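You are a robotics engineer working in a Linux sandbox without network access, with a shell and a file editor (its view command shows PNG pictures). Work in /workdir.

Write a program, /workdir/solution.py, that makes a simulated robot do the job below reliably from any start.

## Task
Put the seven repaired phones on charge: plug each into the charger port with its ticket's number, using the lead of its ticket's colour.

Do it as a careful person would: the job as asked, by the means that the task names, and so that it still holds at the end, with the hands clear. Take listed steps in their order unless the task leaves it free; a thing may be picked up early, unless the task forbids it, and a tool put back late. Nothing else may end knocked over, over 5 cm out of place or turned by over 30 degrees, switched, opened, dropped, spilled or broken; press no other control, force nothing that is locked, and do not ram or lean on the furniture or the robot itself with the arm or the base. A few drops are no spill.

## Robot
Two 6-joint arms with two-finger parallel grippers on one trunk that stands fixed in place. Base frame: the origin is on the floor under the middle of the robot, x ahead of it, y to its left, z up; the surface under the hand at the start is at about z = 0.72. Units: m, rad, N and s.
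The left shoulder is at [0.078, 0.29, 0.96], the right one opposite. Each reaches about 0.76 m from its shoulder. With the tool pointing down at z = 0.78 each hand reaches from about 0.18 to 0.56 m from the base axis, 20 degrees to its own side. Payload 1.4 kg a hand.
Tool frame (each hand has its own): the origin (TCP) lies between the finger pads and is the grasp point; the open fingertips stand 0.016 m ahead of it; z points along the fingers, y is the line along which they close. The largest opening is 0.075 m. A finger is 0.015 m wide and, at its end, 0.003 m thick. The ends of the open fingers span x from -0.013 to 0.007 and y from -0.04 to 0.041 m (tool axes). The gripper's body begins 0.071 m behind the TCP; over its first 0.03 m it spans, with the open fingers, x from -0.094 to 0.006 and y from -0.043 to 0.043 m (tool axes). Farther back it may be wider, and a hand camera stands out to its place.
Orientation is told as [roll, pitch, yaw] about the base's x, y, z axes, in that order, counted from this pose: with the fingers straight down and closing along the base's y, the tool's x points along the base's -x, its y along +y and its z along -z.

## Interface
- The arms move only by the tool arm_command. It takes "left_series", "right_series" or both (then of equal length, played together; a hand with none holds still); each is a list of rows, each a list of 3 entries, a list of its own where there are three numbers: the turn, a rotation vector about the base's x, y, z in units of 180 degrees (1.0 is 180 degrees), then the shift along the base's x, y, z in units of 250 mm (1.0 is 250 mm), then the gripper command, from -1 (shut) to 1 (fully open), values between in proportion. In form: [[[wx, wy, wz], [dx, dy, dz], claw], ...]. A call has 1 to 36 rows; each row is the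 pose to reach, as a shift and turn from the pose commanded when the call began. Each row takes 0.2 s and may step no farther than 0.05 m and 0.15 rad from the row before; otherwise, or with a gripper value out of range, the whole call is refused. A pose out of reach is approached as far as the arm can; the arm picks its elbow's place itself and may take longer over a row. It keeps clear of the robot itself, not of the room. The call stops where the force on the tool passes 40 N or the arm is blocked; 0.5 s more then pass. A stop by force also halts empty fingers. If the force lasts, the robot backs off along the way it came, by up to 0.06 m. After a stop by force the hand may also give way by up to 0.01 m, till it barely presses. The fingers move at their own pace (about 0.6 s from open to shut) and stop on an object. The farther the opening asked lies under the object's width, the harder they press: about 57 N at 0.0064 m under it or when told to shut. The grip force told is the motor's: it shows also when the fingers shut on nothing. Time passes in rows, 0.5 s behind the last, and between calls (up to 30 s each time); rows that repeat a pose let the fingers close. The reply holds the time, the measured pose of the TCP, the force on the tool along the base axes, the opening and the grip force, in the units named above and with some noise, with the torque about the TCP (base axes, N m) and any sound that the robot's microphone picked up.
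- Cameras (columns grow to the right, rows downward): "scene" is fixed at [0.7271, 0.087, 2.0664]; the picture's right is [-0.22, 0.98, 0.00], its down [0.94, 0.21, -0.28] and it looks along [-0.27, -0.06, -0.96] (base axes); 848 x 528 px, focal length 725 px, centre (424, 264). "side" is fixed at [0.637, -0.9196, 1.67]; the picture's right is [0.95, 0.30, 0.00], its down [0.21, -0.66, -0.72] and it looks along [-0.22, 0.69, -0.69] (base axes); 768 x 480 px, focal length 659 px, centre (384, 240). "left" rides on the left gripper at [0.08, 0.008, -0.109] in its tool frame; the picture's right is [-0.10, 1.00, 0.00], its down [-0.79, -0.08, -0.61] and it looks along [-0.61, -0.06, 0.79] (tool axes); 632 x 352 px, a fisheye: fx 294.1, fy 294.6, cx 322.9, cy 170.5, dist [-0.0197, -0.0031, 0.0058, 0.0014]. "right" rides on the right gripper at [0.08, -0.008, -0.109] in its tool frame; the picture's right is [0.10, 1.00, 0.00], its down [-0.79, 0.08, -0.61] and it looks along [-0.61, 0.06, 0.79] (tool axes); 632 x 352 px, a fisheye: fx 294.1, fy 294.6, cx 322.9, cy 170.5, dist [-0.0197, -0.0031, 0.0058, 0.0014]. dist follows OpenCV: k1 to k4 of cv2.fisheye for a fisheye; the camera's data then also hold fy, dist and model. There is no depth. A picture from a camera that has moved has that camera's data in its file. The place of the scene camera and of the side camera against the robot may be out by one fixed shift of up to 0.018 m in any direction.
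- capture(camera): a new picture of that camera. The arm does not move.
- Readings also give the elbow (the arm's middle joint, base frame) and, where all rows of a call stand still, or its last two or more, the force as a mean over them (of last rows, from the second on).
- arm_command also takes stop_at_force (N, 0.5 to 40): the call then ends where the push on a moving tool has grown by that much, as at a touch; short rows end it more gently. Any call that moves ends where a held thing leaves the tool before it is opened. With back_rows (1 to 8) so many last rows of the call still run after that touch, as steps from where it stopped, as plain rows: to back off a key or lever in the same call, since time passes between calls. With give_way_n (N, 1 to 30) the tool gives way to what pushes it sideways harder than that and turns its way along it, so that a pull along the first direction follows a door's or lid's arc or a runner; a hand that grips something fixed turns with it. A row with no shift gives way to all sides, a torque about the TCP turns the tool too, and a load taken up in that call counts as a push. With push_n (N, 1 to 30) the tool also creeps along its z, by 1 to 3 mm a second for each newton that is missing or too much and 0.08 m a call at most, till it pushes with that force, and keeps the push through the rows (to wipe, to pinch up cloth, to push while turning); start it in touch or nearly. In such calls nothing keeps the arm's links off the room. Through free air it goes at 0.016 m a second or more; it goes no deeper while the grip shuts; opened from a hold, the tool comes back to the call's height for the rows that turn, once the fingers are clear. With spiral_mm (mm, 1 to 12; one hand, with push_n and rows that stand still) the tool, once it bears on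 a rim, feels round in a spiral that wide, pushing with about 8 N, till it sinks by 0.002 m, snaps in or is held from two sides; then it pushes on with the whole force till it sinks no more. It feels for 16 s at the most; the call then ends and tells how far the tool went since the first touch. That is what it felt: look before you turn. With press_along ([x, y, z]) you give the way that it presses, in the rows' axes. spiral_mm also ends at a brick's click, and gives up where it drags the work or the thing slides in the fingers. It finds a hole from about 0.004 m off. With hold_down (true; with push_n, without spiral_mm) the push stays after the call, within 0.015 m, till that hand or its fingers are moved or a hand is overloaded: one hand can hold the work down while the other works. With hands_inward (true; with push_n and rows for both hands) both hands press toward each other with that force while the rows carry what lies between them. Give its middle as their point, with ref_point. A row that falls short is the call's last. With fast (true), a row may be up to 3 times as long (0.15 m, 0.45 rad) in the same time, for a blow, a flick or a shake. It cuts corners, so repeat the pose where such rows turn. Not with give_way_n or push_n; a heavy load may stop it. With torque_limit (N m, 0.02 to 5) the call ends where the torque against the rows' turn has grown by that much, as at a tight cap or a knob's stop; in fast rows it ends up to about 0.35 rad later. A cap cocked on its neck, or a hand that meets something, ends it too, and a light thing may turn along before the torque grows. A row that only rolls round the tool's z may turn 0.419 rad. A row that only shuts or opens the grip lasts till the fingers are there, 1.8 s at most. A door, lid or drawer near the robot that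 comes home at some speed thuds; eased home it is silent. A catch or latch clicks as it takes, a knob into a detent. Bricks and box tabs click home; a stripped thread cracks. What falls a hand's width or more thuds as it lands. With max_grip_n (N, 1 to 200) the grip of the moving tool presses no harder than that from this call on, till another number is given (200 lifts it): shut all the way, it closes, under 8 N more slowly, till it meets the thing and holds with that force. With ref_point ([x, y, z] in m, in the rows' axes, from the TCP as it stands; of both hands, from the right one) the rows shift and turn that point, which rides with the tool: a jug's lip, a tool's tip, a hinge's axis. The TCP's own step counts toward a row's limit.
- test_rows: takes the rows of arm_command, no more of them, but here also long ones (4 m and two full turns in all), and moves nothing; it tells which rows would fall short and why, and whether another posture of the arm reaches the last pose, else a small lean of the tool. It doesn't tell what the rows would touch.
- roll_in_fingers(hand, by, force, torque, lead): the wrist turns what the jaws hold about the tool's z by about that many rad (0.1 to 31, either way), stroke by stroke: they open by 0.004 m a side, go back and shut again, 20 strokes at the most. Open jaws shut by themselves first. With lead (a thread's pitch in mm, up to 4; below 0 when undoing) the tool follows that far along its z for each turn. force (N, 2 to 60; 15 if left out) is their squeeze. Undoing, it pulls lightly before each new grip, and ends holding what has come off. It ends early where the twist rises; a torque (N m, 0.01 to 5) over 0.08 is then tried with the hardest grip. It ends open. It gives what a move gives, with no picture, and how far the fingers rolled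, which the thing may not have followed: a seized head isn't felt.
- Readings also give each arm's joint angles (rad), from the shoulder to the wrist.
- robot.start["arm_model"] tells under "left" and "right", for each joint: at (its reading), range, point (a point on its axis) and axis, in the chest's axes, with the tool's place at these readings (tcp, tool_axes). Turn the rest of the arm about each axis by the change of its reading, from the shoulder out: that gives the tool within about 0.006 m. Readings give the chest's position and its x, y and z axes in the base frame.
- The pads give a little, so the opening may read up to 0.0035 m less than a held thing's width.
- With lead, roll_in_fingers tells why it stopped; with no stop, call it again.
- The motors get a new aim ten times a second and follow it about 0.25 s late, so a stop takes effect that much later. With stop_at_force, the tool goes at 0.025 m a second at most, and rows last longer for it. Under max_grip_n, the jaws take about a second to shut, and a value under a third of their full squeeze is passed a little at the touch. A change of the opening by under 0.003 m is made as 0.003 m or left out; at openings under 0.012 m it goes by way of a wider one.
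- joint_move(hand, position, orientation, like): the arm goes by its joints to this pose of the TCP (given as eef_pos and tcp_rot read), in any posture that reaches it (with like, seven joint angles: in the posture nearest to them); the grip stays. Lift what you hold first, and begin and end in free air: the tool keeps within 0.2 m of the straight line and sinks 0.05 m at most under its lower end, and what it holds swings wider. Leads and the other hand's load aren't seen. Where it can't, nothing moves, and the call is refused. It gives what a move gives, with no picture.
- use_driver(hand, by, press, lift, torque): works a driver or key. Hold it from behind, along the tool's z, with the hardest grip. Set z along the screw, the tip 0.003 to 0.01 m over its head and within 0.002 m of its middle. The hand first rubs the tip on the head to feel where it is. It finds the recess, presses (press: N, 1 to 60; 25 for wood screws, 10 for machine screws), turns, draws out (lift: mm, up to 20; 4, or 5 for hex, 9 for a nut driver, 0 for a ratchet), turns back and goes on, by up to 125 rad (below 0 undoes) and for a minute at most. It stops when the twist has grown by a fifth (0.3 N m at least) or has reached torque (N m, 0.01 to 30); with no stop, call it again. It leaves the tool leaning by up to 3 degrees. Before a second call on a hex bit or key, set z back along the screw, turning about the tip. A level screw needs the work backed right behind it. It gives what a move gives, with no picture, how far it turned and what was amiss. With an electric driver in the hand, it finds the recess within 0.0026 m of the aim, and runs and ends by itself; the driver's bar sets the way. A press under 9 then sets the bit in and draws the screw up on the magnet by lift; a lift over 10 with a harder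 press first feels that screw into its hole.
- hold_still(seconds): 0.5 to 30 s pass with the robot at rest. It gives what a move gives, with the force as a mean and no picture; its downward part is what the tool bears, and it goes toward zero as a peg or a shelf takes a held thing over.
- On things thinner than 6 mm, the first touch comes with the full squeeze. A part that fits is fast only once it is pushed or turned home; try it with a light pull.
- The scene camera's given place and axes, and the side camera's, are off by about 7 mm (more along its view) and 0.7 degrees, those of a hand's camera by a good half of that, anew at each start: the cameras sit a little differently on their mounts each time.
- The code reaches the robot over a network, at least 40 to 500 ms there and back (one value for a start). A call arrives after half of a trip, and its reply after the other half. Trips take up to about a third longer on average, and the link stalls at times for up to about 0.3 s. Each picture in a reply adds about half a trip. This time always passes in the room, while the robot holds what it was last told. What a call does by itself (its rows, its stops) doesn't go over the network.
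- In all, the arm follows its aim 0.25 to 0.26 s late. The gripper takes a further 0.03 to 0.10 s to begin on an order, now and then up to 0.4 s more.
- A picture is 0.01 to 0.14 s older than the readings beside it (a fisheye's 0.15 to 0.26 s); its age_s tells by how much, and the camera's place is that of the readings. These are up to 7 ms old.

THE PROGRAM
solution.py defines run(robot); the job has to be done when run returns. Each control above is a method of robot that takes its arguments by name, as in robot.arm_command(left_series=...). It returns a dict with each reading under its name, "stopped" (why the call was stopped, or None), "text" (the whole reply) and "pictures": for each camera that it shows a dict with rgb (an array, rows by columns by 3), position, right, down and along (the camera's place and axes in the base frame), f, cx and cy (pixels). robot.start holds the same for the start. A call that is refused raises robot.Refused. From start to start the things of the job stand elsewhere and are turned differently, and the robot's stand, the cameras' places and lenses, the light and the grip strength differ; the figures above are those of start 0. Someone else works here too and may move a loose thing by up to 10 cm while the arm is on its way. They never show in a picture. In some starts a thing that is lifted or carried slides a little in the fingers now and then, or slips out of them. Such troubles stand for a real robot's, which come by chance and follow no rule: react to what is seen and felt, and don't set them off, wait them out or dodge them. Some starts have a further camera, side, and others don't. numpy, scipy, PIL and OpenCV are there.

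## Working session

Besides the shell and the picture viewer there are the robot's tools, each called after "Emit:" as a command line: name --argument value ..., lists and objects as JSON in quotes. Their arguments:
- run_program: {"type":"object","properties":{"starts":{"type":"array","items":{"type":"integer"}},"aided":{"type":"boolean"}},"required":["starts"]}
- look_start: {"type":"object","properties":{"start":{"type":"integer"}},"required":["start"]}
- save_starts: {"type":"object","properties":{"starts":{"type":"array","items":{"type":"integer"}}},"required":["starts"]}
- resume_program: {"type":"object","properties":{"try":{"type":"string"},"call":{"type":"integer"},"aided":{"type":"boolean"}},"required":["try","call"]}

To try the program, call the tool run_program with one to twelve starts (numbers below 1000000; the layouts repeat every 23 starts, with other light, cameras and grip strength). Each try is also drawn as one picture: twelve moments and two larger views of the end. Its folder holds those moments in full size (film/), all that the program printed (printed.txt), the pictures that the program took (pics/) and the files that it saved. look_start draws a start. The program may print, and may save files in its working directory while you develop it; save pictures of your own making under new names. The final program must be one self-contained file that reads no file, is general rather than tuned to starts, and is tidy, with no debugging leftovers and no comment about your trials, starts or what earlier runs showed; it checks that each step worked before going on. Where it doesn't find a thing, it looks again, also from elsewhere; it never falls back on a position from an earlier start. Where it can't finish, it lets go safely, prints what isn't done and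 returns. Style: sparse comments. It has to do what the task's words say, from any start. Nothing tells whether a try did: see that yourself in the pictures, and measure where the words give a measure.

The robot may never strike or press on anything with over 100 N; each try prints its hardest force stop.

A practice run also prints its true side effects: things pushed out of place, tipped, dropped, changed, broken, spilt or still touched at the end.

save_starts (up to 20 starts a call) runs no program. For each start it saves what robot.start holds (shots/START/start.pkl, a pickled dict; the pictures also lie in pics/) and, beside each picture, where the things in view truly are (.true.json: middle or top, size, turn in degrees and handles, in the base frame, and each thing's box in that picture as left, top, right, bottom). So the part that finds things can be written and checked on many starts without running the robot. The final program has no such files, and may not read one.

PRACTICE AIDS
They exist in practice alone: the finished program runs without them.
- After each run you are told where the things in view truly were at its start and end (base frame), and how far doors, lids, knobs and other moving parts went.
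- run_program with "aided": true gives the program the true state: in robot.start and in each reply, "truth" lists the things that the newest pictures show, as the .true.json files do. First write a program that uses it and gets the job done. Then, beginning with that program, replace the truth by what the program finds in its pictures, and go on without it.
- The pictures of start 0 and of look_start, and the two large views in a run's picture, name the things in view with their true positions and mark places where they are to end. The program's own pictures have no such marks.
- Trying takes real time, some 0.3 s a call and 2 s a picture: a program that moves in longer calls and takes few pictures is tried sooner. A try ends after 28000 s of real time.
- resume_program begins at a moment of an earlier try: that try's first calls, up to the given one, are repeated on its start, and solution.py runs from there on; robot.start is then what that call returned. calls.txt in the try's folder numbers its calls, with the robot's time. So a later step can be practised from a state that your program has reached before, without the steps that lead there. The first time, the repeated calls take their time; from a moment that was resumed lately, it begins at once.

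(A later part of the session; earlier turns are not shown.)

```bash
cd /workdir; cat src/c_view.py src/d_arm.py
```

```text
# ---------------------------------------------------------------- leads in a picture

HUES = {'green': -2.6, 'yellow': -1.53, 'orange': -0.75, 'red': 0.0, 'purple': 1.18, 'blue': 2.03}
COLOURS = list(HUES) + ['white']
TABLE_ZONE = ((-0.34, 0.008), (-0.48, 0.56))

Kind = namedtuple('Kind', 'name length width height shell')
WIDE = Kind('wide', 25 * MM, 15.5 * MM, 7.6 * MM, 10 * MM)
NARROW = Kind('narrow', 22 * MM, 11.5 * MM, 6.4 * MM, 6.5 * MM)
KINDS = (WIDE, NARROW)
SLEEVE = (9 * MM, 3.6 * MM, 2.6 * MM)

Plug = namedtuple('Plug', 'colour kind pose misfit seen')


def hue_of(tone):
    """Nearest hue and saturation of colours that are given relative to the table's."""
    hue = np.arctan2(tone[..., 2] - tone[..., 1], tone[..., 0] - tone[..., 1])
    nearest = np.cos(hue[..., None] - np.array(list(HUES.values()), np.float32)).argmax(-1)
    return nearest, np.ptp(tone, axis=-1) / (tone.max(-1) + 0.05)


def plug_solids(kind):
    """Corners of a plug's body, top face, sleeve and metal shell; the origin is the body's middle."""
    box = np.array(list(itertools.product((1, -1), repeat=3))) / 2
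    ring = np.array([(0, np.cos(a), np.sin(a)) for a in np.arange(8) * np.pi / 4])
    body, end = box * kind[1:4], X * kind.length / 2
    sleeve = np.vstack([ring * SLEEVE[1] - end, ring * SLEEVE[2] - end - X * SLEEVE[0]])
    shell = box * [kind.shell, 0.72 * kind.width, 0.5 * kind.height] + end + X * kind.shell / 2
    return body, body[::2], sleeve, shell


def outside(corners, pixels):
    """Signed distance of pixels from the convex outline of the corners."""
    hull = corners[cv2.convexHull(corners.astype(np.float32), returnPoints=False)[:, 0]]
    side = np.roll(hull, -1, 0) - hull
    normal = side[:, ::-1] * [1, -1] / (norm(side, axis=1, keepdims=True) + 1e-9)
    return (pixels @ normal.T - (hull * normal).sum(1)).max(1)


class View:
    """A hand camera's picture, with the camera's pose in the rack's frame."""

    def __init__(self, lens, rgb, pose, fingers):
        self.lens, self.rgb, self.pose, self.fingers = lens, rgb, pose, fingers
        rays = lens.rays @ pose[:3, :3].T
        ground = pose[:3, 3] - rays * (pose[2, 3] / np.minimum(rays[..., 2:], -1e-3))
        self.open = ~grown(fingers, 1)
        self.below_ports = ground[..., 0] * pose[2, 3] < 0.018 * (ground[..., 0] - pose[0, 3])
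        self.table = self.open.copy()
        for axis, (low, high) in enumerate(TABLE_ZONE):
            self.table &= (ground[..., axis] > low) & (ground[..., axis] < high)
        middle = self.table & (ground[..., 0] > -0.24) & (ground[..., 1] > -0.4) & (ground[..., 1] < 0.48)
        self.tone = self.relative_to_table(rgb, middle if middle.sum() > 500 else ~fingers)
        nearest, saturation = hue_of(self.tone)
        lit = ramp(self.tone.max(2), 0.2, 0.35)
        strong = grown((saturation * lit > 0.42) & ~fingers, 2)
        tint = ramp(saturation, 0.04, 0.65) * lit * strong
        self.share = {colour: (tint * (nearest == k)).astype(np.float32) for k, colour in enumerate(HUES)}
        red, blue = self.tone[..., 0], self.tone[..., 2]
        pale = ramp((blue - red) / (blue + 0.05), 0.03, 0.15) * ~strong
        self.pale = pale * ramp(blue, 0.28, 0.42)
        self.share['white'] = (pale * ramp(blue, 0.4, 0.8) + ramp(blue, 1.15, 1.75) * ~strong) / 2
        self.leads = sum(self.share.values())

    def relative_to_table(self, rgb, where):
        usual = np.median(rgb[where], 0)
        plain = self.table & (abs(np.log((rgb + 1.0) / usual)).max(2) < 0.35)
        small = np.where(plain[..., None], rgb, usual).astype(np.uint8)[::4, ::4]
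        local = cv2.resize(cv2.medianBlur(np.ascontiguousarray(small), 19).astype(np.float32), rgb.shape[1::-1])
        return rgb / (cv2.GaussianBlur(local, (0, 0), 8) + 1)

    def project(self, points):
        return self.lens.project(self.pose, points)

    def at(self, image, points):
        return sample(image.astype(np.float32, copy=False), self.project(points))

    def fit_plug(self, colour, kind, guess, moves=((X * MM, Y * MM), (Z / 20,)), raised=False):
        """Lays a plug's outline on the picture; other leads and the fingers may hide part of it."""
        solids, levels, image = plug_solids(kind), (1, 0, 1, 0), self.share[colour]
        known = (self.open if raised else self.table) * (1 - ramp(self.leads - image, 0.2, 0.6))
        if colour == 'white' and raised:
            levels, image, known = (1, 0, 1, 0.3), self.pale, known * self.below_ports
        elif colour == 'white':
            levels = (0.55, 1, 0.9, 0.25)
        steps = np.array([np.r_[0, 0, 0, d] for d in moves[0]] + [np.r_[w, 0, 0, 0] for w in moves[1]])
        state = np.zeros(len(steps))
        outline = lambda v, solid: self.project(apply(nudged(guess, v @ steps), solid))
        for margin in (4 * MM, 2.5 * MM):
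            box = outline(state, solids[0] + np.sign(solids[0]) * [margin, margin, margin / 3])
            region = cv2.fillConvexPoly(np.zeros(known.shape, np.uint8), cv2.convexHull(box.round().astype(np.int32)), 1)
            rows, columns = np.nonzero(region * known)
            if len(rows) < 40:
                return Plug(colour, kind, guess, 9.0, 0.0)
            pixels, weight, share = np.c_[columns, rows], known[rows, columns], image[rows, columns]

            def cover(v):
                model = np.max([level * (0.5 - 0.5 * np.tanh(outside(outline(v, solid), pixels)))
                                for solid, level in zip(solids, levels) if level], 0)
                return model * np.clip((weight * model) @ share / ((weight * model) @ model + 1e-6), 0.7, 1.05)

            state = least_squares(lambda v: np.r_[weight * (cover(v) - share), 0.05 * v], state,
                                  max_nfev=12, xtol=0.01, ftol=1e-3).x
        model, body = cover(state), outline(state, solids[0])
        misfit = weight @ (model - share) ** 2 / (weight @ model ** 2 + 1)
        seen = weight[outside(body, pixels) < 0].sum() / cv2.contourArea(cv2.convexHull(body.astype(np.float32)))
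        return Plug(colour, kind, nudged(guess, state @ steps), misfit, min(seen, 1.0))

    def plugs(self, colour, near=None, radius=0.05):
        """Fits of both kinds at every spot where a plug of this colour may lie on the table."""
        cell = 1.5 * MM
        zone = TABLE_ZONE if near is None else [(c - radius - 0.04, c + radius + 0.04) for c in near[:2]]
        x, y = np.meshgrid(np.arange(*zone[0], cell), np.arange(*zone[1], cell), indexing='ij')
        own = ramp(self.share[colour], 0.1, 0.6) * self.table
        layers = [self.at(own, np.dstack([x, y, 0 * x + z * MM])) for z in (1.2, 3.5, 5.8)]
        solid, low = np.min(layers, 0), layers[1]
        blobs = cv2.GaussianBlur(solid, (0, 0), 3.5 * MM / cell)
        peaks = np.argwhere((blobs > 0.5) & (blobs == cv2.dilate(blobs, np.ones((11, 11)))))
        inner = np.array(list(itertools.product((-8, -4, 0, 4, 8), (-4, 0, 4))))
        outer = np.array([(a, b) for a in (-8, -3, 3, 8) for b in (-10.5, 10.5)] + [(16, -4), (16, 0), (16, 4)]
                         + [(-17, 7), (-17, -7)])
        tail = np.array([(-15, 0), (-18, 0), (-21, 0), (-24, 0)])
        yaws = np.arange(36) * np.pi / 18
        spin = np.array([turn(Z * a)[:2, :2] for a in yaws]) * MM / cell
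        shifts = np.array(list(itertools.product(range(-4, 5, 2), repeat=2)))
        found = []
        for peak in sorted(peaks, key=lambda p: -blobs[tuple(p)])[:10]:
            def mean(image, points):
                cells = peak + shifts[:, None, None] + np.einsum('yab,nb->yna', spin, points)
                return sample(image, cells[..., ::-1]).mean(-1)

            score = mean(solid, inner) - mean(solid, outer) + 0.5 * mean(low, tail)
            s, a = np.unravel_index(score.argmax(), score.shape)
            spot = np.array([zone[0][0], zone[1][0]]) + (peak + shifts[s]) * cell
            if score[s, a] > 0.6 and all(norm(spot - fits[0].pose[:2, 3]) > 0.012 for fits in found):
                found.append([self.fit_plug(colour, kind, flat(*spot, kind.height / 2, yaws[a])) for kind in KINDS])
        return found

    def clutter(self, pose, xs, ys, ignore=None):
        """The share of a patch, given in mm in the pose's axes, that leads cover or that can't be seen."""
        x, y = np.meshgrid(xs, ys)
        points = apply(flat(*pose[:2, 3], 2 * MM, heading(pose)), MM * np.dstack([x, y, 0 * x]))
        leads = self.at(self.leads - self.share.get(ignore, 0), points)
        return np.mean(ramp(leads, 0.25, 0.6) + 0.3 * (1 - self.at(self.open, points)))


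# ---------------------------------------------------------------- tickets

GLYPHS = """
....###.... ...####.... ...#####... ......###.. ..#######.. ....###.... .#########.
..#####.... ..#######.. ..#######.. .....####.. .########.. ...######.. .#########.
.######.... .###..###.. .###..###.. ....#####.. .###....... ..###.###.. ......####.
..#.###.... .###...###. ..#....###. ....#####.. .###....... .###....... ......###..
....###.... .......##.. .......##.. ...##.###.. .###.###... .###....... ......###..
....###.... ......###.. ....#####.. ..###.###.. .########.. .#######... .....###...
....###.... .....###... ....####... ..##..###.. .#########. .########.. .....###...
....###.... ....####... ....#####.. .##...###.. ..#....###. .###...###. ....###....
....###.... ...###..... .......###. .##...###.. .......###. .###...###. ....###....
....###.... ..###...... .##....###. ########### .......###. .###...###. ...###.....
....###.... ..###...... .###..####. ......####. .###...###. .###...##.. ...###.....
.#########. .#########. .########.. ......###.. ..#######.. ..#######.. ...###.....
.#########. .#########. ..######... .......##.. ..######... ...#####... ...###.....
"""
DIGITS = np.array([[[c == '#' for c in word] for word in line.split()]
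                   for line in GLYPHS.strip().splitlines()], float).swapaxes(0, 1)

Ticket = namedtuple('Ticket', 'colour number skew clarity')


def read_ticket(view, slot):
    """Colour, number and skew of one ticket, or None where it can't be made out."""
    pose = ticket_pose(slot, 0)
    edges = edges_of(rectangle(pose[:3, 3], X * TICKET_HALF[0], Y * TICKET_HALF[1], 1, (8, 8), 'ticket'))
    hidden = view.at(grown(view.fingers, 2), edges.points) > 0
    if hidden.any() or behind_charger(view.pose[:3, 3], edges.points).any():
        return None
    uv, normal = edge_normals(view.lens, view.pose, edges)
    offset, clear = edge_offsets(grey_of(view.rgb), uv, normal, 3)
    moves = (np.cross(Z, edges.points - pose[:3, 3]), X, Y, edges.bright)
    slope = np.array([((view.project(edges.points + 1e-4 * m) - uv) * normal).sum(1) / 1e-4 for m in moves]).T
    skew = np.linalg.lstsq(slope * clear[:, None], offset * clear, rcond=None)[0][0]
    x, y = np.meshgrid(np.arange(13, -26, -1) * MM, np.arange(19, -20, -1) * MM, indexing='ij')
    patch = view.at(view.tone, apply(ticket_pose(slot, skew), np.dstack([x, y, 0 * x])))
    paper = np.median(patch[:, [0, -1]], (0, 1))
    ink = norm(patch - paper, axis=2)[:, 3:-3].reshape(13, 3, 11, 3).mean((1, 3))
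    likeness = np.array([np.corrcoef(ink.ravel(), digit.ravel())[0, 1] for digit in DIGITS])
    second, best = np.sort(likeness)[-2:]
    if not (best > 0.7 and best - second > 0.05):
        return None
    nearest, saturation = hue_of(paper)
    return Ticket(COLOURS[nearest] if saturation > 0.38 else 'white', likeness.argmax() + 1, skew, best)


# ---------------------------------------------------------------- arms

JOINTS = [0, 1, 3, 4, 5, 6]
STIFFNESS = np.array([80, 80, 80, 10, 10, 10.0])
DOWN = np.diag([-1.0, 1.0, -1.0])
FULL_OPENING = 0.075
BODY_FRONT, BODY_TOP = 0.203, 0.895


class Trouble(Exception):
    """A step that didn't work and may be tried again."""


def hand(x, y, z, yaw=0.0, lean=25):
    """A tool pose with the fingers leaning forward by `lean` degrees."""
    return frame((x, y, z), turn(Z * yaw) @ turn(-Y * np.radians(lean)) @ DOWN)


def camera_pose(picture):
    return frame(picture['position'], squared(np.transpose([picture[k] for k in ('right', 'down', 'along')])))


class Chain:
    def __init__(self, model, chest):
        self.home, self.limits, points, axes = (np.array(model[k])[JOINTS] for k in ('at', 'range', 'point', 'axis'))
        self.points, self.axes = points + chest, axes / norm(axes, axis=1, keepdims=True)
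        self.tool = frame(np.add(model['tcp'], chest), squared(model['tool_axes']).T)

    def forward(self, joints):
        pose, axes, points = np.eye(4), [], []
        for axis, point, spin in zip(self.axes, self.points, turn(self.axes * (joints - self.home)[:, None])):
            axes.append(pose[:3, :3] @ axis)
            points.append(apply(pose, point))
            pose = pose @ frame(point - spin @ point, spin)
        pose = pose @ self.tool
        return pose, np.c_[axes, np.cross(axes, pose[:3, 3] - points)].T

    def inverse(self, goal, joints):
        for _ in range(25):
            pose, jacobian = self.forward(joints)
            error = gap(goal, pose)
            if abs(error).max() < 2e-5:
                break
            step = np.linalg.solve(jacobian.T @ jacobian + 1e-5 * np.eye(6), jacobian.T @ error)
            joints = joints + step * min(1, 0.4 / abs(step).max())
        return joints, norm(error)


class Calibration:
    """Kalman filter for the rack's place and for each arm's joint offsets."""

    def __init__(self):
        self.state = np.zeros(28)
        self.variance = np.diag(np.r_[0.3, 0.3, 0.004, 0.3, ([0.03] * 6 + [0.004] * 3 + [0.002] * 3) * 2] ** 2)
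        self.state[0] = 0.5

    def parts(self, side, state=None):
        state = self.state if state is None else state
        own = state[4:16] if side == 'left' else state[16:]
        return flat(state[0], state[1], TABLE_HEIGHT + state[2], state[3]), own[:6], nudged(np.eye(4), own[6:])

    def tool(self, arm, state=None):
        rack, offsets, wrist = self.parts(arm.side, state)
        return inv(rack) @ arm.chain.forward(arm.joints + offsets)[0] @ arm.model_error @ wrist

    def update(self, arm, fit):
        noise = inv(fit.information) + np.diag(np.repeat([0.004, 0.0015], 3) ** 2)
        state = self.state
        for _ in range(3):
            camera = self.tool(arm, state) @ arm.mount
            slope = np.array([gap(self.tool(arm, state + d) @ arm.mount, camera) for d in 1e-5 * np.eye(28)]).T / 1e-5
            gain = self.variance @ slope.T @ inv(slope @ self.variance @ slope.T + noise)
            state = self.state + gain @ (gap(fit.pose, camera) + slope @ (state - self.state))
        self.state, self.variance = state, self.variance - gain @ slope @ self.variance


class Arm:
    def __init__(self, robot, side, calibration):
        self.robot, self.side, self.calibration = robot, side, calibration
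        self.chain = Chain(robot.start['arm_model'][side], np.array(robot.start['chest position']))
        self.read(robot.start)
        picture = robot.start['pictures'][side]
        self.lens = Lens(picture)
        self.given_mount = self.mount = inv(self.reading) @ camera_pose(picture)
        self.backdrop = grey_of(picture['rgb'])
        self.commanded, self.claw, self.correction = self.reading, 1.0, np.zeros(6)
        self.held = None

    def read(self, reply):
        value = lambda name: np.array(reply[self.side + '_' + name])
        self.reading = frame(value('eef_pos'), Rotation.from_euler('xyz', value('tcp_rot')).as_matrix() @ DOWN)
        self.joints, self.opening = value('joint angles')[JOINTS], float(value('gripper_width'))

    @property
    def model_error(self):
        return inv(self.chain.forward(self.joints)[0]) @ self.reading

    @property
    def pose(self):
        """Where the tool truly is, in the rack's frame."""
        return nudged(self.calibration.tool(self), self.correction)

    def solve(self, goal, seed):
        rack, offsets, wrist = self.calibration.parts(self.side)
        joints, miss = self.chain.inverse(rack @ goal @ inv(self.model_error @ wrist), seed + offsets)
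        return joints - offsets, miss

    def room(self, goal):
        """How far, in rad, the joints stay from their ends at this pose; below 0 if it's out of reach."""
        joints, miss = self.solve(goal, self.chain.home)
        low, high = self.chain.limits.T
        return -1.0 if miss > 1e-3 else min((joints - low).min(), (high - joints).min(), joints[2] - 0.35)

    def can_reach(self, goal):
        """Whether the joints allow the pose and the camera stays clear of the robot's body."""
        camera = apply(self.calibration.parts(self.side)[0] @ goal, self.mount[:3, 3])
        return (camera[0] > BODY_FRONT or camera[2] > BODY_TOP) and self.room(goal) > 0.05

    def command_for(self, goal, force=None, at=None):
        """The command under which the soft joints bring the tool to `goal` while it pushes with `force`."""
        joints, miss = self.solve(nudged(goal, -self.correction), self.joints)
        if miss > 0.01:
            raise Trouble('the %s arm cannot reach there' % self.side)
        if force is not None:
            axes = self.calibration.parts(self.side)[0][:3, :3]
            load = np.r_[axes @ np.cross(goal[:3, :3] @ at, force), axes @ force]
            joints = joints + self.chain.forward(joints)[1].T @ load / STIFFNESS
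        return self.chain.forward(joints)[0] @ self.model_error

    def play(self, commands, stride=0.03, rest=2):
        """Runs through the commands; tells whether the arm was stopped, and what was heard."""
        path = [self.commanded]
        for command in commands:
            origin, step = path[-1], gap(command, path[-1])
            count = int(max(norm(step[3:]) / stride, norm(step[:3]) / 0.12)) + 1
            path += [nudged(origin, step * (k + 1) / count) for k in range(count)]
        path, heard = path[1:] + path[-1:] * rest, ''
        while path:
            steps = [gap(pose, self.commanded) for pose in path[:36]]
            rows = [[list(step[:3] / np.pi), list(step[3:] / 0.25), self.claw] for step in steps]
            reply = self.robot.arm_command(**{self.side + '_series': rows})
            self.read(reply)
            heard += ' '.join(line for line in reply['text'].splitlines() if line.startswith('heard'))
            if reply['stopped'] or 'out of reach' in reply['text']:
                self.commanded = self.reading
                note('STOP', self.side, str(reply['stopped'])[:150], [line[:160] for line in reply['text'].splitlines() if 'reach' in line])  #D
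                return True, heard
            self.commanded, path = path[:36][-1], path[36:]
        if heard: note(heard)  #D
        return False, heard

    def move(self, *goals, **pace):
        stopped, _ = self.play([self.command_for(goal) for goal in goals], **pace)
        if stopped:
            raise Trouble('the %s arm was stopped on its way' % self.side)
        self.commanded = nudged(self.commanded, 0.5 * gap(self.reading, self.commanded))

    def set_jaws(self, opening):
        self.claw = float(np.clip(2 * opening / FULL_OPENING - 1, -1, 1))

    def work_jaws(self, opening):
        self.set_jaws(opening)
        self.play([self.commanded], rest=4)

    def picture(self):
        picture = self.robot.capture(camera=self.side)['pictures'][self.side]
        self.reading = camera_pose(picture) @ inv(self.given_mount)
        if self.opening > FULL_OPENING - MM:
            self.backdrop = np.maximum(self.backdrop, grey_of(picture['rgb']))
        return picture['rgb']

    def find_mount(self):
        """Places the camera on the hand by the open fingers, which stay dark in every picture."""
        fit = fit_edges(self.lens, self.backdrop, self.given_mount, finger_edges(FULL_OPENING), (0.005, 0.004),
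                        (22, 16, 12, 8, 5, 4, 3, 2, 2))
        note('mount', self.side, fit.share, gap(fit.pose, self.given_mount) * 1e3)  #D
        if fit.share > 0.6:
            self.mount = fit.pose
```

```bash
cd /workdir; cat src/e_job.py src/z_main.py dev/tail.py dev/build.sh
```

```text
# ---------------------------------------------------------------- grips and routes

TRAVEL_HEIGHT, CARRY_HEIGHT = 0.085, 0.062
ROOM_SIDES = (-0.50, 0.53)
LEAD_LENGTH, LEAD_SPAN = 0.42, 0.35
WORKING_LEAN, LEANS = 25, (25, 12, 0, -10)
INSET = 3 * MM

Grip = namedtuple('Grip', 'arm lean backwards')


def tip_of(kind):
    return X * (kind.length / 2 + kind.shell)


def seated_pose(port, kind):
    return frame(port - X * kind.length / 2)


def fingertip_height(tool):
    return apply(tool, [FINGER_TIP, FINGER_FRONT[0]])[:, 2].min()


def grip_pose(place, kind, grip, along=0.0, lift=0.0):
    """The tool pose whose fingertips stand `lift` over the table at the rear of a plug that lies at `place`."""
    tool = hand(0, 0, 0, lean=grip.lean)
    shift = X * (INSET + along - kind.length / 2 - apply(tool, FINGER_TIP)[0]) + Z * (lift - fingertip_height(tool))
    return flat(*place[:2, 3], 0, heading(place) + np.pi * grip.backwards) @ shifted(tool, shift)


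def clear_of_room(tool):
    corners = np.vstack([FINGER_BACK, FINGER_FRONT + Y * FINGER_BACK]) + Y * 0.012
    x, y, z = apply(tool, np.vstack([corners, corners * [1, -1, 1], (0.09, 0, -0.11), (0, 0, -0.2)])).T
    top = np.where(abs(y) < CHARGER[1, 1] + 0.01, CHARGER[1, 2], TICKET_Z) + 4 * MM
    return not ((x > -2 * MM) & (z < top)).any() and ROOM_SIDES[0] < y.min() and y.max() < ROOM_SIDES[1]


def can_grip(place, kind, grip):
    low = grip_pose(place, kind, grip)
    return clear_of_room(low) and grip.arm.can_reach(low) and grip.arm.can_reach(shifted(low, Z * 0.05))


def can_insert(arm, kind, port):
    tool = shifted(grip_pose(seated_pose(port, kind), kind, Grip(arm, WORKING_LEAN, False)), Z * port[2])
    return arm.can_reach(shifted(tool, X * 0.008)) and arm.can_reach(shifted(tool, Z * 0.04 - X * 0.04))


def hanging_loop(ends):
    """Roughly where a lead lies once both its ends are plugged in."""
    middle, half = (ends[0][1] + ends[1][1]) / 2, abs(ends[0][1] - ends[1][1]) / 2
    depth = np.sqrt(max(2 * (LEAD_LENGTH / np.pi) ** 2 - half ** 2, 0))
    angles = np.linspace(0, np.pi, 40)
    return np.c_[-0.033 - depth * np.sin(angles), middle + half * np.cos(angles)]


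def centred(pose):
    """A held plug's pose in the tool's frame; the jaws centre it and square it to themselves."""
    x, y = pose[:3, 0] * [1, 0, 1], Y * np.sign(pose[1, 1])
    return frame(pose[:3, 3] * [1, 0, 1], squared(np.c_[x, y, np.cross(x, y)]))


# ---------------------------------------------------------------- pushing a plug in

FLEX = 0.33 * MM
STANDOFF = 0.022
AIMS = [(0, 0), (0, 0), (0, 0), (0.9, 0), (-0.9, 0), (0, 1.5), (0, -1.5), (1.7, 0), (-1.7, 0)]


class Insertion:
    """Brings the tip of the held plug into a port by feel, through the arm's soft joints."""

    def __init__(self, arm, port):
        self.arm, self.port = arm, port
        self.tip = apply(arm.held.pose, tip_of(arm.held.kind))
        self.trim, self.clicked = np.zeros(3), False

    def tool_at(self, offset):
        return frame(self.port + offset - tip_of(self.arm.held.kind)) @ inv(self.arm.held.pose)

    @property
    def offset(self):
        return apply(self.arm.pose, self.tip) - self.port

    def press(self, centre, steps):
        """Each step is a shift ahead and a shift up from the centre, in mm, and a push in N."""
        commands = [self.arm.command_for(self.tool_at(centre + self.trim + X * (x * MM + push * FLEX) + Z * z * MM),
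                                         X * push, self.tip) for x, z, push in steps]
        self.clicked |= 'snap' in self.arm.play(commands)[1]
        if self.arm.opening < self.arm.held.kind.width - 4 * MM:
            raise Trouble('the plug left the fingers')
        return self.offset

    def steer(self, aim, gain):
        self.trim += gain * np.clip(aim - self.offset, -3 * MM, 3 * MM) * [0, 1, 1]

    def run(self):
        self.press(np.zeros(3), [(x, 0, 0) for x in (-16, -11, -7, -4)])
        note('near', self.offset)  #D
        self.steer(np.zeros(3), 0.8)
        face = self.press(np.zeros(3), [(-2, 0, 0), (0, 0, 1), (1, 0, 2)])[0]
        note('touch', self.offset)  #D
        self.steer(np.zeros(3), 0.4)
        for y, z in AIMS:
            aim = np.array([min(face, 4 * MM), y * MM, z * MM + np.clip(0.5 * (face - 1.0 * MM), -2 * MM, 2 * MM)])
            sweep = [(0, z, 2.5) for z in (0, 2.5, 5, 5, 2.5, 0, -2.5, -5, -5, -2, 1, 2.5, 0)]
            pulse = [(1, 0, 5), (2, 0, 8), (2, 0, 10), (2, 0, 10), (2, 0, 10), (1, 0, 5), (0, 0, 2)]
            depth = self.press(aim, [(-4, 0, 0), (-4, 0, 0), (-2, 0, 0)] + sweep + pulse)[0]
            note('try', aim, self.offset, self.trim)  #D
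            if self.clicked or depth > min(face, 1.8 * MM) + 1.2 * MM:
                if self.push_home(face):
                    return True
            else:
                face = min(face, depth)
            self.steer(aim, 0.7)
        return False

    def push_home(self, face):
        home = face + self.arm.held.kind.shell - 2.5 * MM
        for push in (15, 18, 22):
            if self.clicked:
                break
            before = self.offset
            shares = ((1, 0.3), (2, 0.55), (3, 0.8), (4, 1), (4, 1), (4, 1), (3, 0.7), (2, 0.4), (1, 0.1))
            depth = self.press(before, [(x, 0, share * push) for x, share in shares])[0]
            note('push', push, self.offset)  #D
            if depth < face + 2 * MM and not self.clicked:
                return False
        return self.clicked or self.offset[0] > home


# ---------------------------------------------------------------- the job

LOOKOUTS = ((-0.07, 0.25, 0.21, 25), (-0.19, 0.30, 0.17, 15), (-0.19, 0.09, 0.17, 15))
FURTHER_LOOKOUTS = ((-0.12, 0.04, 0.15, 0), (-0.12, 0.18, 0.15, 0), (-0.12, 0.33, 0.15, 0),
                    (-0.2, 0.33, 0.2, -12), (-0.2, 0.1, 0.2, -12))
TRIES_PER_PLUG = 7


class Job:
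    def __init__(self, robot):
        self.calibration = Calibration()
        self.arms = [Arm(robot, side, self.calibration) for side in SIDES]
        self.edges = rack_edges([0] * 7)
        self.tickets, self.ports, self.loose, self.seated = {}, {}, {}, set()
        self.setbacks, self.lead_in_hand = Counter(), None

    # ------------------------------------------------------------ seeing

    def look(self, arm):
        rgb, fingers = arm.picture(), finger_mask(arm.lens, arm.mount, arm.opening)
        hidden, expected = grown(fingers, 3), self.calibration.tool(arm) @ arm.mount
        bare = np.ones(len(self.edges.points), bool)
        for key in self.seated:
            bare &= norm(self.edges.points - self.ports[key], axis=1) > 0.015
        edges = Edges(*(column[bare] for column in self.edges))
        for spread, reach in (((0.008, 0.003), 6), ((0.03, 0.01), 16)):
            fit = track_rack(arm.lens, grey_of(rgb), expected, edges, hidden, spread, reach)
            if fit.share > 0.5:
                self.calibration.update(arm, fit)
                arm.correction = gap(fit.pose @ inv(arm.mount), self.calibration.tool(arm))
                break
        view = View(arm.lens, rgb, arm.pose @ arm.mount, fingers)
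        note('look', arm.side, fit.matched, fit.share, gap(fit.pose, expected) * 1e3, view=view, arm=arm)  #D
        return view

    def look_from(self, arm, x, y, z, lean):
        self.make_way(arm)
        with suppress(Trouble):
            self.travel(arm, hand(x, 0.03 + SIDES[arm.side] * y, z, lean=lean))
        return self.look(arm)

    def locate_rack(self):
        for arm in self.arms:
            for x, y, z in ((0.38, 0.19, 0.93), (0.33, 0.12, 0.97), (0.43, 0.26, 0.95)):
                arm.play([hand(x, y * SIDES[arm.side], z)])
                grey = grey_of(arm.picture())
                arm.find_mount()
                hidden = grown(finger_mask(arm.lens, arm.mount, arm.opening), 3)
                fit = find_rack(arm.lens, grey, arm.reading @ arm.mount, self.edges, hidden)
                note('rack', fit.matched, fit.share)  #D
                if fit.matched > 100 and fit.share > 0.65:
                    self.calibration.update(arm, fit)
                    break
            else:
                raise Trouble('the rack was not found')

    def survey(self):
        views = []
        for arm in self.arms:
            views += [self.look_from(arm, *lookout) for lookout in LOOKOUTS]
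            arm.find_mount()
        for slot in range(7):
            self.tickets[slot] = ticket = self.read_ticket(slot, views)
            self.ports[ticket.colour, WIDE] = charger_port(ticket.number)
            self.ports[ticket.colour, NARROW] = phone_port(slot)
        note('tickets', [(t.colour, int(t.number)) for t in self.tickets.values()])  #D
        self.edges = rack_edges([self.tickets[slot].skew for slot in range(7)])
        for colour in COLOURS:
            self.note_plugs(colour, views)

    def read_ticket(self, slot, views):
        arm = self.arms[PHONE_Y[slot] < 0]
        for x, z in ((-0.04, 0.15), (-0.08, 0.12), (-0.02, 0.19), (None, None)):
            readings = [ticket for ticket in (read_ticket(view, slot) for view in views) if ticket and all(
                ticket.colour != other.colour and ticket.number != other.number for other in self.tickets.values())]
            if readings:
                return max(readings, key=lambda ticket: ticket.clarity)
            if x is not None:
                views = [self.look_from(arm, x, abs(PHONE_Y[slot]) - 0.03, z, WORKING_LEAN)]
        raise Trouble('a ticket could not be read')

    def note_plugs(self, colour, views, near=None):
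        """Updates where this lead's loose plugs lie; tells the kinds that were seen."""
        kinds = [kind for kind in KINDS if (colour, kind) not in self.seated]
        taken = [seated_pose(self.ports[key], key[1])[:3, 3] for key in self.seated if key[0] == colour]
        places = []
        for view in views:
            for fits in view.plugs(colour, near):
                best = min(fits, key=lambda plug: plug.misfit)
                ray = best.pose[:3, 3] - view.pose[:3, 3]
                if any(norm(np.cross(point - best.pose[:3, 3], ray)) < 0.015 * norm(ray) for point in taken):
                    continue
                if best.misfit < 0.25 and best.seen > 0.45:
                    worth = best.seen * (0.3 - best.misfit) / (ray @ ray)
                    same = [p for p in places if norm(p[0][1][0].pose[:2, 3] - best.pose[:2, 3]) < 0.015]
                    same[0].append((worth, fits)) if same else places.append([(worth, fits)])
        if not places:
            return []
        merit = np.array([[sum(worth * (0.3 - fits[kind is NARROW].misfit) for worth, fits in place)
                           for kind in kinds] for place in places])
        seen = []
        for i, k in zip(*linear_sum_assignment(-merit)):
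            plug = max(places[i], key=lambda item: item[0])[1][kinds[k] is NARROW]
            self.loose[colour, plug.kind] = plug
            note('plug', colour, plug.kind.name, plug.pose[:2, 3], np.degrees(heading(plug.pose)), plug.misfit, plug.seen, len(places))  #D
            seen.append(plug.kind)
        return seen

    def search(self, key):
        colour, kind = key
        lookouts = list(itertools.product(self.arms, LOOKOUTS + FURTHER_LOOKOUTS))
        last = self.last_seen.get(key, self.ports[key])[1]
        for arm, lookout in sorted(lookouts, key=lambda item: abs(SIDES[item[0].side] * item[1][1] - last)):
            if kind in self.note_plugs(colour, [self.look_from(arm, *lookout)]):
                return
        raise Trouble('it was not found')

    def how_far_out(self, view, key):
        """How far a plug stands out from its seat; None if it isn't in its port."""
        home = seated_pose(self.ports[key], key[1])
        plug = view.fit_plug(*key, home, ((X * MM,), ()), raised=True)
        note('seat', key[0], key[1].name, gap(plug.pose, home)[3:], plug.misfit, plug.seen)  #D
        return home[0, 3] - plug.pose[0, 3] if plug.misfit < 0.45 else None

    # ------------------------------------------------------------ moving about

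    def make_way(self, arm):
        for other in self.arms:
            park = hand(0.26, 0.32 * SIDES[other.side], 0.98, lean=10)
            if other is not arm and norm(gap(park, other.reading)[3:]) > 0.02:
                other.play([shifted(other.reading, Z * max(0, 0.86 - other.reading[2, 3])), park], 0.04, rest=0)

    def travel(self, arm, goal, height=TRAVEL_HEIGHT, **pace):
        """To the goal by way of a safe height, clear of the rack and of the robot's body."""
        route = []
        if norm(gap(goal, arm.pose)[3:5]) > 0.03:
            ends = [shifted(pose, Z * max(0, height - pose[2, 3])) for pose in (arm.pose, goal)]
            rack = self.calibration.parts(arm.side)[0]
            for share in np.linspace(0, 1, 7):
                pose = nudged(ends[0], share * gap(ends[1], ends[0]))
                camera = apply(rack @ pose, arm.mount[:3, 3])
                route.append(shifted(pose, X * max(0, BODY_FRONT - camera[0]) * (camera[2] < BODY_TOP)))
        arm.move(*route, goal, **pace)

    # ------------------------------------------------------------ picking up and putting down

    def pick(self, key, grip):
        (colour, kind), arm = key, grip.arm
        self.make_way(arm)
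        arm.set_jaws(kind.width + 14 * MM)
        planned = self.loose.pop(key).pose
        self.last_seen[key] = planned[:3, 3]
        hovers = [grip_pose(planned, kind, grip, along, 0.05) for along in (-0.03, -0.015, 0)]
        self.travel(arm, next(filter(arm.can_reach, hovers), hovers[-1]))
        view = self.look(arm)
        if kind not in self.note_plugs(colour, [view], planned[:3, 3]):
            raise Trouble('it is not where it was')
        plug = self.loose[key]
        if norm(gap(plug.pose, planned)[3:]) > 0.025 or abs(gap(plug.pose, planned)[2]) > 0.4 or not can_grip(plug.pose, kind, grip):
            note('moved')  #D
            return False
        self.travel(arm, grip_pose(plug.pose, kind, grip, lift=0.018), 0.05)
        view = self.look(arm)
        plug = view.fit_plug(colour, kind, plug.pose)
        if plug.misfit > 0.35:
            raise Trouble('it is not where it was')
        along, opening = self.touchdown(view, plug, grip)
        if opening < kind.width + 12 * MM:
            arm.work_jaws(opening)
        route = [grip_pose(plug.pose, kind, grip, along, lift) for lift in (0.016, 1 * MM)] if along else []
        route += [grip_pose(plug.pose, kind, grip, 0, lift) for lift in [0] * bool(along) + [-3 * MM]]
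        arm.play([arm.command_for(goal) for goal in route], stride=0.006)
        note('down', gap(arm.pose, route[-1]) * 1e3, plug.misfit)  #D
        arm.work_jaws(0)
        self.take_hold(arm, plug, grip)
        del self.loose[key]
        return True

    def touchdown(self, view, plug, grip):
        """Where along the plug, and how far apart, the fingertips come down without landing on a lead."""
        foot = flat(*plug.pose[:2, 3], 0, heading(plug.pose) + np.pi * grip.backwards)
        rear, options = (INSET - plug.kind.length / 2) / MM, []
        for along, spare in itertools.product(range(-32, 13, 4), (14, 8)):
            xs, half = rear + along + np.arange(-3, 13), (plug.kind.width / MM + spare) / 2
            under = half + np.arange(-2, 5)
            between = np.arange(-half, half + 1)
            cost = view.clutter(foot, xs, np.r_[under, -under]) + view.clutter(foot, xs, between, plug.colour)
            if grip.arm.can_reach(grip_pose(plug.pose, plug.kind, grip, along * MM)):
                options.append((cost + 0.02 * bool(along) + 0.001 * abs(along) - 0.002 * spare, along, spare, cost))
        best = min(options, default=(0, 0, 14, 0))
        note('touchdown', best[1:], [round(o[3], 2) for o in options if o[1] == 0])  #D
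        return best[1] * MM, plug.kind.width + best[2] * MM

    def take_hold(self, arm, plug, grip):
        """Checks the grip and measures how the plug sits in it."""
        kind = plug.kind
        note('width', arm.opening)  #D
        if abs(arm.opening - (kind.width - 0.7 * MM)) > 1.2 * MM:
            raise Trouble('the fingers did not close on it alone')
        lying = centred(inv(arm.pose) @ plug.pose)
        view = self.look(arm)
        height = fingertip_height(arm.pose)
        guess = arm.pose @ lying
        guess = flat(*guess[:2, 3], kind.height / 2 + (height if height < 1.8 * MM else 0), heading(guess))
        plug = view.fit_plug(plug.colour, kind, guess, ((guess[:3, 0] * MM,), ()), raised=True)
        inset = apply(inv(plug.pose) @ arm.pose, FINGER_TIP)[0] * (-1 if grip.backwards else 1) + kind.length / 2
        note('held', height * 1e3, inset * 1e3, gap(plug.pose, guess)[3:], plug.misfit, plug.seen)  #D
        if plug.misfit > 0.35 or not -3 * MM < inset < (6.2 if kind is WIDE else 9) * MM:
            raise Trouble('it sits badly in the fingers')
        arm.held = plug._replace(pose=centred(inv(arm.pose) @ plug.pose))
        self.covered = view.clutter(plug.pose, np.arange(0, 30), np.arange(-8, 9), plug.colour)

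    def lift(self, arm, grip):
        """Draws the plug back from under any lead across its nose, then lifts it."""
        back = shifted(arm.pose, Z * 3 * MM - 0.025 * (arm.pose @ arm.held.pose)[:3, 0])
        route = [back] if self.covered > 0.06 and not grip.backwards and arm.can_reach(back) else []
        note('covered', self.covered, len(route))  #D
        top = route[-1] if route else arm.pose
        arm.move(*route, shifted(top, Z * (CARRY_HEIGHT - top[2, 3])), stride=0.012, rest=0)

    def check_hold(self, arm):
        """Looks at the held plug and follows a small slide in the fingers."""
        view, held = self.look(arm), arm.held
        guess = arm.pose @ held.pose
        across = np.cross(guess[:3, 3] - view.pose[:3, 3], guess[:3, 1])
        plug = view.fit_plug(held.colour, held.kind, guess, ((across / norm(across) * MM,), ()), raised=True)
        both = view.fit_plug(held.colour, held.kind, guess, ((across / norm(across) * MM,), (guess[:3, 1] / 20,)), raised=True)  #D
        slide = norm(gap(plug.pose, guess)[3:])
        note('hold', arm.opening, gap(plug.pose, guess)[3:], plug.misfit, plug.seen, 'pitch', np.degrees(gap(both.pose, guess)[1]), both.misfit)  #D
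        if plug.misfit > 0.4 or slide > 3 * MM:
            raise Trouble('it slid in the fingers')
        if slide > 0.6 * MM:
            arm.held = plug._replace(pose=centred(inv(arm.pose) @ plug.pose))

    def put_down(self, arm):
        """Lays the held plug on a free spot from which it can be taken on toward its port."""
        held = arm.held
        key, kind = (held.colour, held.kind), held.kind
        port, other = self.ports[key], self.other_end(key)
        finishers = [Grip(a, WORKING_LEAN, False) for a in self.arms if can_insert(a, kind, port)]
        others = [plug.pose[:2, 3] for plug in self.loose.values()]
        tool_at = lambda spot, lift=0.0: shifted(spot @ inv(held.pose), Z * lift)
        options = []
        for yaws in ((0,), (0.6, -0.6), (1.2, -1.2), (1.7, -1.7)):
            for x, y, yaw in itertools.product(np.arange(-0.16, -0.06, 0.015), np.arange(-0.36, 0.42, 0.015), yaws):
                spot = flat(x, y, kind.height / 2, yaw)
                slack = LEAD_SPAN if other is None else LEAD_SPAN - norm(spot[:2, 3] - other[:2])
                if slack > 0 and all(norm(spot[:2, 3] - point) > 0.035 for point in others):
                    options.append((0.4 * abs(y - port[1]) + 0.5 * abs(x + 0.085), spot))
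            options = [(cost, spot) for cost, spot in options if arm.can_reach(tool_at(spot)) and clear_of_room(tool_at(spot))]
            if options:
                break
        else:
            raise Trouble('there is no place to lay it')
        options = [(cost + 1.0 * (not any(can_grip(spot, kind, grip) for grip in finishers)), spot) for cost, spot in options]
        spot = min(options, key=lambda option: option[0])[1]
        self.travel(arm, tool_at(spot, 0.05), CARRY_HEIGHT)
        view = self.look(arm)
        clutter = lambda spot: view.clutter(spot, np.arange(-26, 24, 2), np.arange(-20, 21, 2), held.colour)
        spot = min(options, key=lambda option: option[0] + clutter(option[1]))[1]
        note('put', spot[:2, 3], clutter(spot), len(options))  #D
        self.travel(arm, tool_at(spot, 0.012), CARRY_HEIGHT, rest=0)
        arm.play([arm.command_for(tool_at(spot, -1 * MM))], stride=0.006)
        self.loose[key] = held._replace(pose=spot)
        self.let_go(arm, 14 * MM)

    def let_go(self, arm, spare):
        arm.held = None
        arm.work_jaws(min(arm.opening + spare, FULL_OPENING))
        here = arm.pose
        back = -0.025 * X * (here[0, 3] > -0.06)
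        arm.move(shifted(here, Z * 0.02 + back / 5), shifted(here, Z * max(0.03, 0.075 - here[2, 3]) + back), stride=0.015)

    # ------------------------------------------------------------ plugging in

    def plug_in(self, arm, key):
        port = self.ports[key]
        for _ in range(2):
            self.travel(arm, Insertion(arm, port).tool_at(-X * STANDOFF), CARRY_HEIGHT)
            self.check_hold(arm)
            if Insertion(arm, port).run():
                break
        else:
            arm.move(Insertion(arm, port).tool_at(-X * STANDOFF))
            raise Trouble('it would not go into its port')
        arm.play([arm.reading], rest=0)
        self.seated.add(key)
        self.let_go(arm, 8 * MM)
        self.how_far_out(self.look(arm), key)

    # ------------------------------------------------------------ planning

    def other_end(self, key):
        other = key[0], NARROW if key[1] is WIDE else WIDE
        if other in self.seated:
            return self.ports[other]
        return self.loose[other].pose[:3, 3] if other in self.loose else None

    def next_lead(self, todo):
        """The first lead of the order in which plugged leads come to lie over the fewest loose plugs."""
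        colours = sorted({colour for colour, _ in todo})
        if self.lead_in_hand in colours:
            return self.lead_in_hand
        cover = Counter()
        for first in colours:
            loop = hanging_loop([self.ports[first, kind] for kind in KINDS])
            for (second, _), plug in self.loose.items():
                cover[first, second] += np.exp(-(norm(loop - plug.pose[:2, 3], axis=1).min() / 0.035) ** 2)
        return min(itertools.permutations(colours),
                   key=lambda order: sum(cover[pair] for pair in itertools.combinations(order, 2)))[0]

    def plan(self, key):
        """The best grip on a loose plug, and whether it can go straight on to its port."""
        place, port, other = self.loose[key].pose, self.ports[key], self.other_end(key)
        within = other is None or norm(port[:2] - other[:2]) < LEAD_SPAN
        options = []
        for grip in itertools.starmap(Grip, itertools.product(self.arms, LEANS, (False, True))):
            if can_grip(place, key[1], grip):
                direct = within and grip[1:] == (WORKING_LEAN, False) and can_insert(grip.arm, key[1], port)
                away = SIDES[grip.arm.side] * -(place[1, 3] + port[1])
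                options.append(((not direct, grip.backwards, not direct and not can_insert(grip.arm, key[1], port), -grip.lean, away), grip, direct))
        if not options:
            raise Trouble('it lies out of reach')
        return min(options, key=lambda option: option[0])[1:]

    def advance(self, key):
        if key not in self.loose:
            self.search(key)
        grip, direct = self.plan(key)
        note('== advance', key[0], key[1].name, grip.arm.side, grip.lean, grip.backwards, direct)  #D
        if self.pick(key, grip):
            self.lift(grip.arm, grip)
            self.plug_in(grip.arm, key) if direct else self.put_down(grip.arm)

    def urgency(self, key):
        """Ends that can go straight in come first, then those farthest from their ports."""
        with suppress(Trouble, KeyError):
            return not self.plan(key)[1], -abs(self.loose[key].pose[1, 3] - self.ports[key][1])
        return False, -1.0

    def recover(self):
        for arm in self.arms:
            if arm.held and arm.opening > 4 * MM:
                with suppress(Trouble):
                    self.put_down(arm)
            if arm.held or arm.pose[2, 3] < 0.04:
                if arm.held:
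                    self.last_seen[arm.held[:2]] = arm.pose[:3, 3]
                with suppress(Trouble):
                    self.let_go(arm, 10 * MM)

    def work(self):
        self.last_seen = {}
        self.locate_rack()
        self.survey()
        for _ in range(90):
            todo = [key for key in self.ports if key not in self.seated and self.setbacks[key] < TRIES_PER_PLUG]
            if not todo:
                break
            self.lead_in_hand = self.next_lead(todo)
            key = min((key for key in todo if key[0] == self.lead_in_hand), key=self.urgency)
            try:
                self.advance(key)
            except Trouble as trouble:
                note('!! TROUBLE', key[0], key[1].name, trouble)  #D
                self.setbacks[key] += 1
                self.recover()
        for arm in self.arms:
            for y in (0.03, 0.25):
                view = self.look_from(arm, -0.06, y, 0.13, WORKING_LEAN)
                for key in self.seated:  #D
                    if abs(self.ports[key][1] - view.pose[1, 3]) < 0.13: self.how_far_out(view, key)  #D
        self.make_way(None)


def run(robot):
    job = Job(robot)
    try:
        job.work()
    except Trouble as trouble:
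        print('Stopped early: %s.' % trouble)
    for colour, kind in itertools.product(COLOURS, KINDS):
        if (colour, kind) not in job.seated:
            print('Not done: the %s plug of the %s lead is not in its port.' % (kind.name, colour))

import pickle as _pk, time as _t
_LOG=[]; _N=[0]; _ROBOT=[None]
np.set_printoptions(precision=2,suppress=True,linewidth=200)
def _fmt(a):
    if isinstance(a,(float,np.floating)): return '%.4g'%a
    if isinstance(a,np.ndarray) and abs(a).max()<1 and a.size<4: return str(np.round(a*1e3,1))+'mm'
    return str(a)
def note(*a,view=None,arm=None):
    line='%d %s'%(_N[0],' '.join(map(_fmt,a))); rec=dict(line=line,call=_N[0])
    if view is not None: rec.update(jpg=cv2.imencode('.png',view.rgb)[1],pose=view.pose,mount=arm.mount,opening=arm.opening,side=arm.side,held=arm.held and (arm.held.colour,arm.held.kind.name,arm.held.pose),rack=arm.calibration.parts(arm.side)[0],truth=_ROBOT[0].truth)
    _LOG.append(rec)
class _Spy:
    def __init__(s,r): s.r=r; s.start=r.start; s.Refused=r.Refused; s.truth=None
    def __getattr__(s,n):
        def f(**k):
            _N[0]+=1; rep=getattr(s.r,n)(**k); s.truth=rep.get('truth'); s.last=rep; return rep
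        return f
_run=run
def run(robot):
    _ROBOT[0]=_Spy(robot); t=_t.time()
    try: _run(_ROBOT[0])
    finally:
        open('notes.txt','w').write('\n'.join(r['line'] for r in _LOG)+'\n'); _pk.dump(_LOG,open('notes.pkl','wb')); print('real %d s'%(_t.time()-t))
#!/bin/bash
# build.sh [main file]
cd /workdir; cat src/[a-y]_*.py ${1:-src/z_main.py} dev/tail.py > solution.py; python3 -m py_compile solution.py
```

```bash
cd /workdir; cat dev/sm.py dev/raw.py dev/vn.py dev/top.py dev/load.py dev/mont.py; ls runs; ls runs/015* | head -50
```

```text
# compact story of a run: one line per advance
import sys,re
for run in sys.argv[1:]:
    print('#',run); cur=None
    def flush():
        if cur: print(cur['h'],'tries',cur['n'],' '.join(cur['x']))
    for l in open(run+'/notes.txt'):
        l=l.strip(); w=l.split()
        if w[1]=='==': flush(); cur=dict(h=' '.join([w[0]]+w[3:]).replace('False','F').replace('True','T'),n=0,x=[])
        elif cur is None: continue
        elif w[1]=='try': cur['n']+=1
        elif w[1]=='!!': cur['x'].append('!!%s %s'%(w[0],' '.join(w[5:])))
        elif w[1]=='STOP': cur['x'].append('STOP(%s %s)'%(w[0],' '.join(w[3:9])))
        elif w[1]=='heard:': cur['x'].append('<'+' '.join(w[2:])+'>')
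        elif w[1]=='moved': cur['x'].append('moved')
        elif w[1]=='put': cur['x'].append('put'+re.sub(r'\s+',' ',l[l.index('['):l.index(']')+1]))
        elif w[1]=='touchdown' and not l.split('(')[1].startswith('0,'): cur['x'].append('rake'+l.split('(')[1].split(',')[0])
    flush()
# raw.py out cols scale run calls... : whole looks, turned so that the rack is on top
import sys
exec(open('/workdir/dev/vn.py').read().split("if __name__")[0])
ims=[]
for a in sys.argv[4:]:
    if a.startswith('runs'): V=views_of(a); continue
    c=min(V,key=lambda k:abs(k-int(a))); im=cv2.resize(V[c]['rgb'][290::-1,-40:40:-1,::-1].copy(),None,fx=float(sys.argv[3]),fy=float(sys.argv[3]),interpolation=cv2.INTER_AREA)
    cv2.putText(im,str(c),(3,14),0,.5,(0,255,255),1); ims.append(im)
cv2.imwrite(sys.argv[1],tile(ims,int(sys.argv[2])))
# vn.py run out scale cols w h calls...   : crops of looks round the fingertips with the model drawn in
import sys,json
exec(open('/workdir/dev/load.py').read())
def lens_of(run,side):
    j=json.load(open(run+'/pics/000_%s.json'%side)); j['rgb']=np.zeros((352,632,3),np.uint8); return Lens(j)
def views_of(run):
    L={s:lens_of(run,s) for s in SIDES}; out={}
    for r in pickle.load(open(run+'/notes.pkl','rb')):
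        if 'jpg' in r:
            r['rgb']=cv2.imdecode(r['jpg'],1); r['lens']=L[r['side']]; out[r['call']]=r
    return out
def view_of(r): return View(r['lens'],r['rgb'],r['pose'],finger_mask(r['lens'],r['mount'],r['opening']))
KN={'wide':WIDE,'narrow':NARROW}
def crop(r,sc,w,h,draw=True,at=None,gamma=.8):
    lens=r['lens']; c=lens.project(r['mount'],MM*np.array([-8,0,26.])) if at is None else at
    x0,y0=int(np.clip(c[0]-w/2,0,632-w)),int(np.clip(c[1]-h/2,0,352-h))
    im=cv2.resize(r['rgb'][y0:y0+h,x0:x0+w,::-1].copy(),None,fx=sc,fy=sc,interpolation=cv2.INTER_CUBIC)
    im=(255*(im/255.)**gamma).astype(np.uint8)
    P=lambda p:((lens.project(r['pose'],p)-[x0,y0]+.5)*sc-.5)
    if draw:
        if r['held']:
            tool=r['pose']@inv(r['mount']); k=KN[r['held'][1]]
            for s in [plug_solids(k)[i] for i in (1,3)]:
                cv2.polylines(im,[cv2.convexHull((P(apply(tool@r['held'][2],s))*16).astype(np.int32))],True,(255,0,255),1,cv2.LINE_AA,4)
        for k in range(7):
            for m,a,b in ((charger_port(k+1),6.75,2.87),(phone_port(k),4.3,1.2)):
                cv2.polylines(im,[(P(m+MM*np.array([(0,a,b),(0,-a,b),(0,-a,-b),(0,a,-b)]))*16).astype(np.int32)],True,(0,255,0),1,cv2.LINE_AA,4)
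    cv2.putText(im,str(r['call']),(3,14),0,.5,(0,255,255),1)
    return im
def tile(ims,cols):
    while len(ims)%cols: ims.append(ims[0]*0)
    return np.vstack([np.hstack(ims[k:k+cols]) for k in range(0,len(ims),cols)])
if __name__=='__main__':
    out,sc,cols,w,h=sys.argv[1],float(sys.argv[2]),int(sys.argv[3]),int(sys.argv[4]),int(sys.argv[5]); ims=[]
    for a in sys.argv[6:]:
        if a.startswith('runs'): V=views_of(a); continue
        ims.append(crop(V[int(a.rstrip('n'))],sc,w,h,not a.endswith('n')))
    cv2.imwrite(out,tile(ims,cols))
# top.py out cols cell run calls... : looks laid on the table plane (x up, y left)
import sys
exec(open('/workdir/dev/vn.py').read().split("if __name__")[0])
def top(r,cell,z=.003,xr=(-.30,.06),yr=(-.42,.50)):
    x,y=np.meshgrid(np.arange(xr[1],xr[0],-cell),np.arange(yr[1],yr[0],-cell),indexing='ij')
    im=sample(r['rgb'][...,::-1].copy(),r['lens'].project(r['pose'],np.dstack([x,y,0*x+z])))
    cv2.putText(im,str(r['call']),(3,14),0,.5,(0,255,255),1); return im
if __name__=='__main__':
    ims=[]
    for a in sys.argv[4:]:
        if a.startswith('runs'): V=views_of(a); continue
        ims.append(top(V[int(a)],float(sys.argv[3])*MM))
    cv2.imwrite(sys.argv[1],tile(ims,int(sys.argv[2])))
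import pickle,glob,time,sys
for f in sorted(glob.glob('/workdir/src/[a-y]_*.py')): exec(compile(open(f).read(),f,'exec'))
np.set_printoptions(precision=3,suppress=True,linewidth=170)
def frames(run):
    last=None; out=[]
    for tag,r in pickle.load(open(run+'/log.pkl','rb')):
        if 'left_eef_pos' in r: last=r
        for c,p in r.get('pictures',{}).items():
            if c in('left','right'): out.append((tag,c,p,last,r.get('truth')))
    return out
def draw_plug(im,view,p,sc=1,col=(0,255,0)):
    for s in [plug_solids(p.kind)[k] for k in (0,2,3)]:
        uv=(view.project(apply(p.pose,s))+.5)*sc-.5
        cv2.polylines(im,[cv2.convexHull((uv*16).astype(np.int32))],True,col,1,cv2.LINE_AA,4)
import sys,cv2,numpy as np
# usage: mont.py out scale cols [crop x0,y0,x1,y1] files...
out,scale,cols=sys.argv[1],float(sys.argv[2]),int(sys.argv[3]); a=sys.argv[4:]
crop=None
if a[0].count(',')==3: crop=[int(x) for x in a[0].split(',')]; a=a[1:]
ims=[]
for f in a:
    im=cv2.imread(f)
    if crop: im=im[crop[1]:crop[3],crop[0]:crop[2]]
    im=cv2.resize(im,None,fx=scale,fy=scale,interpolation=cv2.INTER_CUBIC if scale>1 else cv2.INTER_AREA)
    cv2.putText(im,f.split('/')[-1][:-4],(3,14),0,0.5,(0,255,255),1)
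    ims.append(im)
h=max(i.shape[0] for i in ims); w=max(i.shape[1] for i in ims)
ims=[cv2.copyMakeBorder(i,0,h-i.shape[0],0,w-i.shape[1],0) for i in ims]
while len(ims)%cols: ims.append(ims[0]*0)
cv2.imwrite(out,np.vstack([np.hstack(ims[k:k+cols]) for k in range(0,len(ims),cols)]))
003_start0
004_start0
005_start0
006_start0
007_start0
008_start0
009_start0
010_start0
011_start0
011_start1
011_start10
011_start11
011_start2
011_start3
011_start4
011_start5
011_start6
011_start7
011_start8
011_start9
012_start0
012_start10
012_start5
013_start0
014_start0
015_start0
015_start10
015_start5
runs/015_start0:
calls.txt
film
film.png
notes.pkl
notes.txt
pics
printed.txt
solution.py

runs/015_start10:
calls.txt
film
film.png
notes.pkl
notes.txt
pics
printed.txt
solution.py

runs/015_start5:
calls.txt
film
film.png
notes.pkl
notes.txt
pics
printed.txt
solution.py
```

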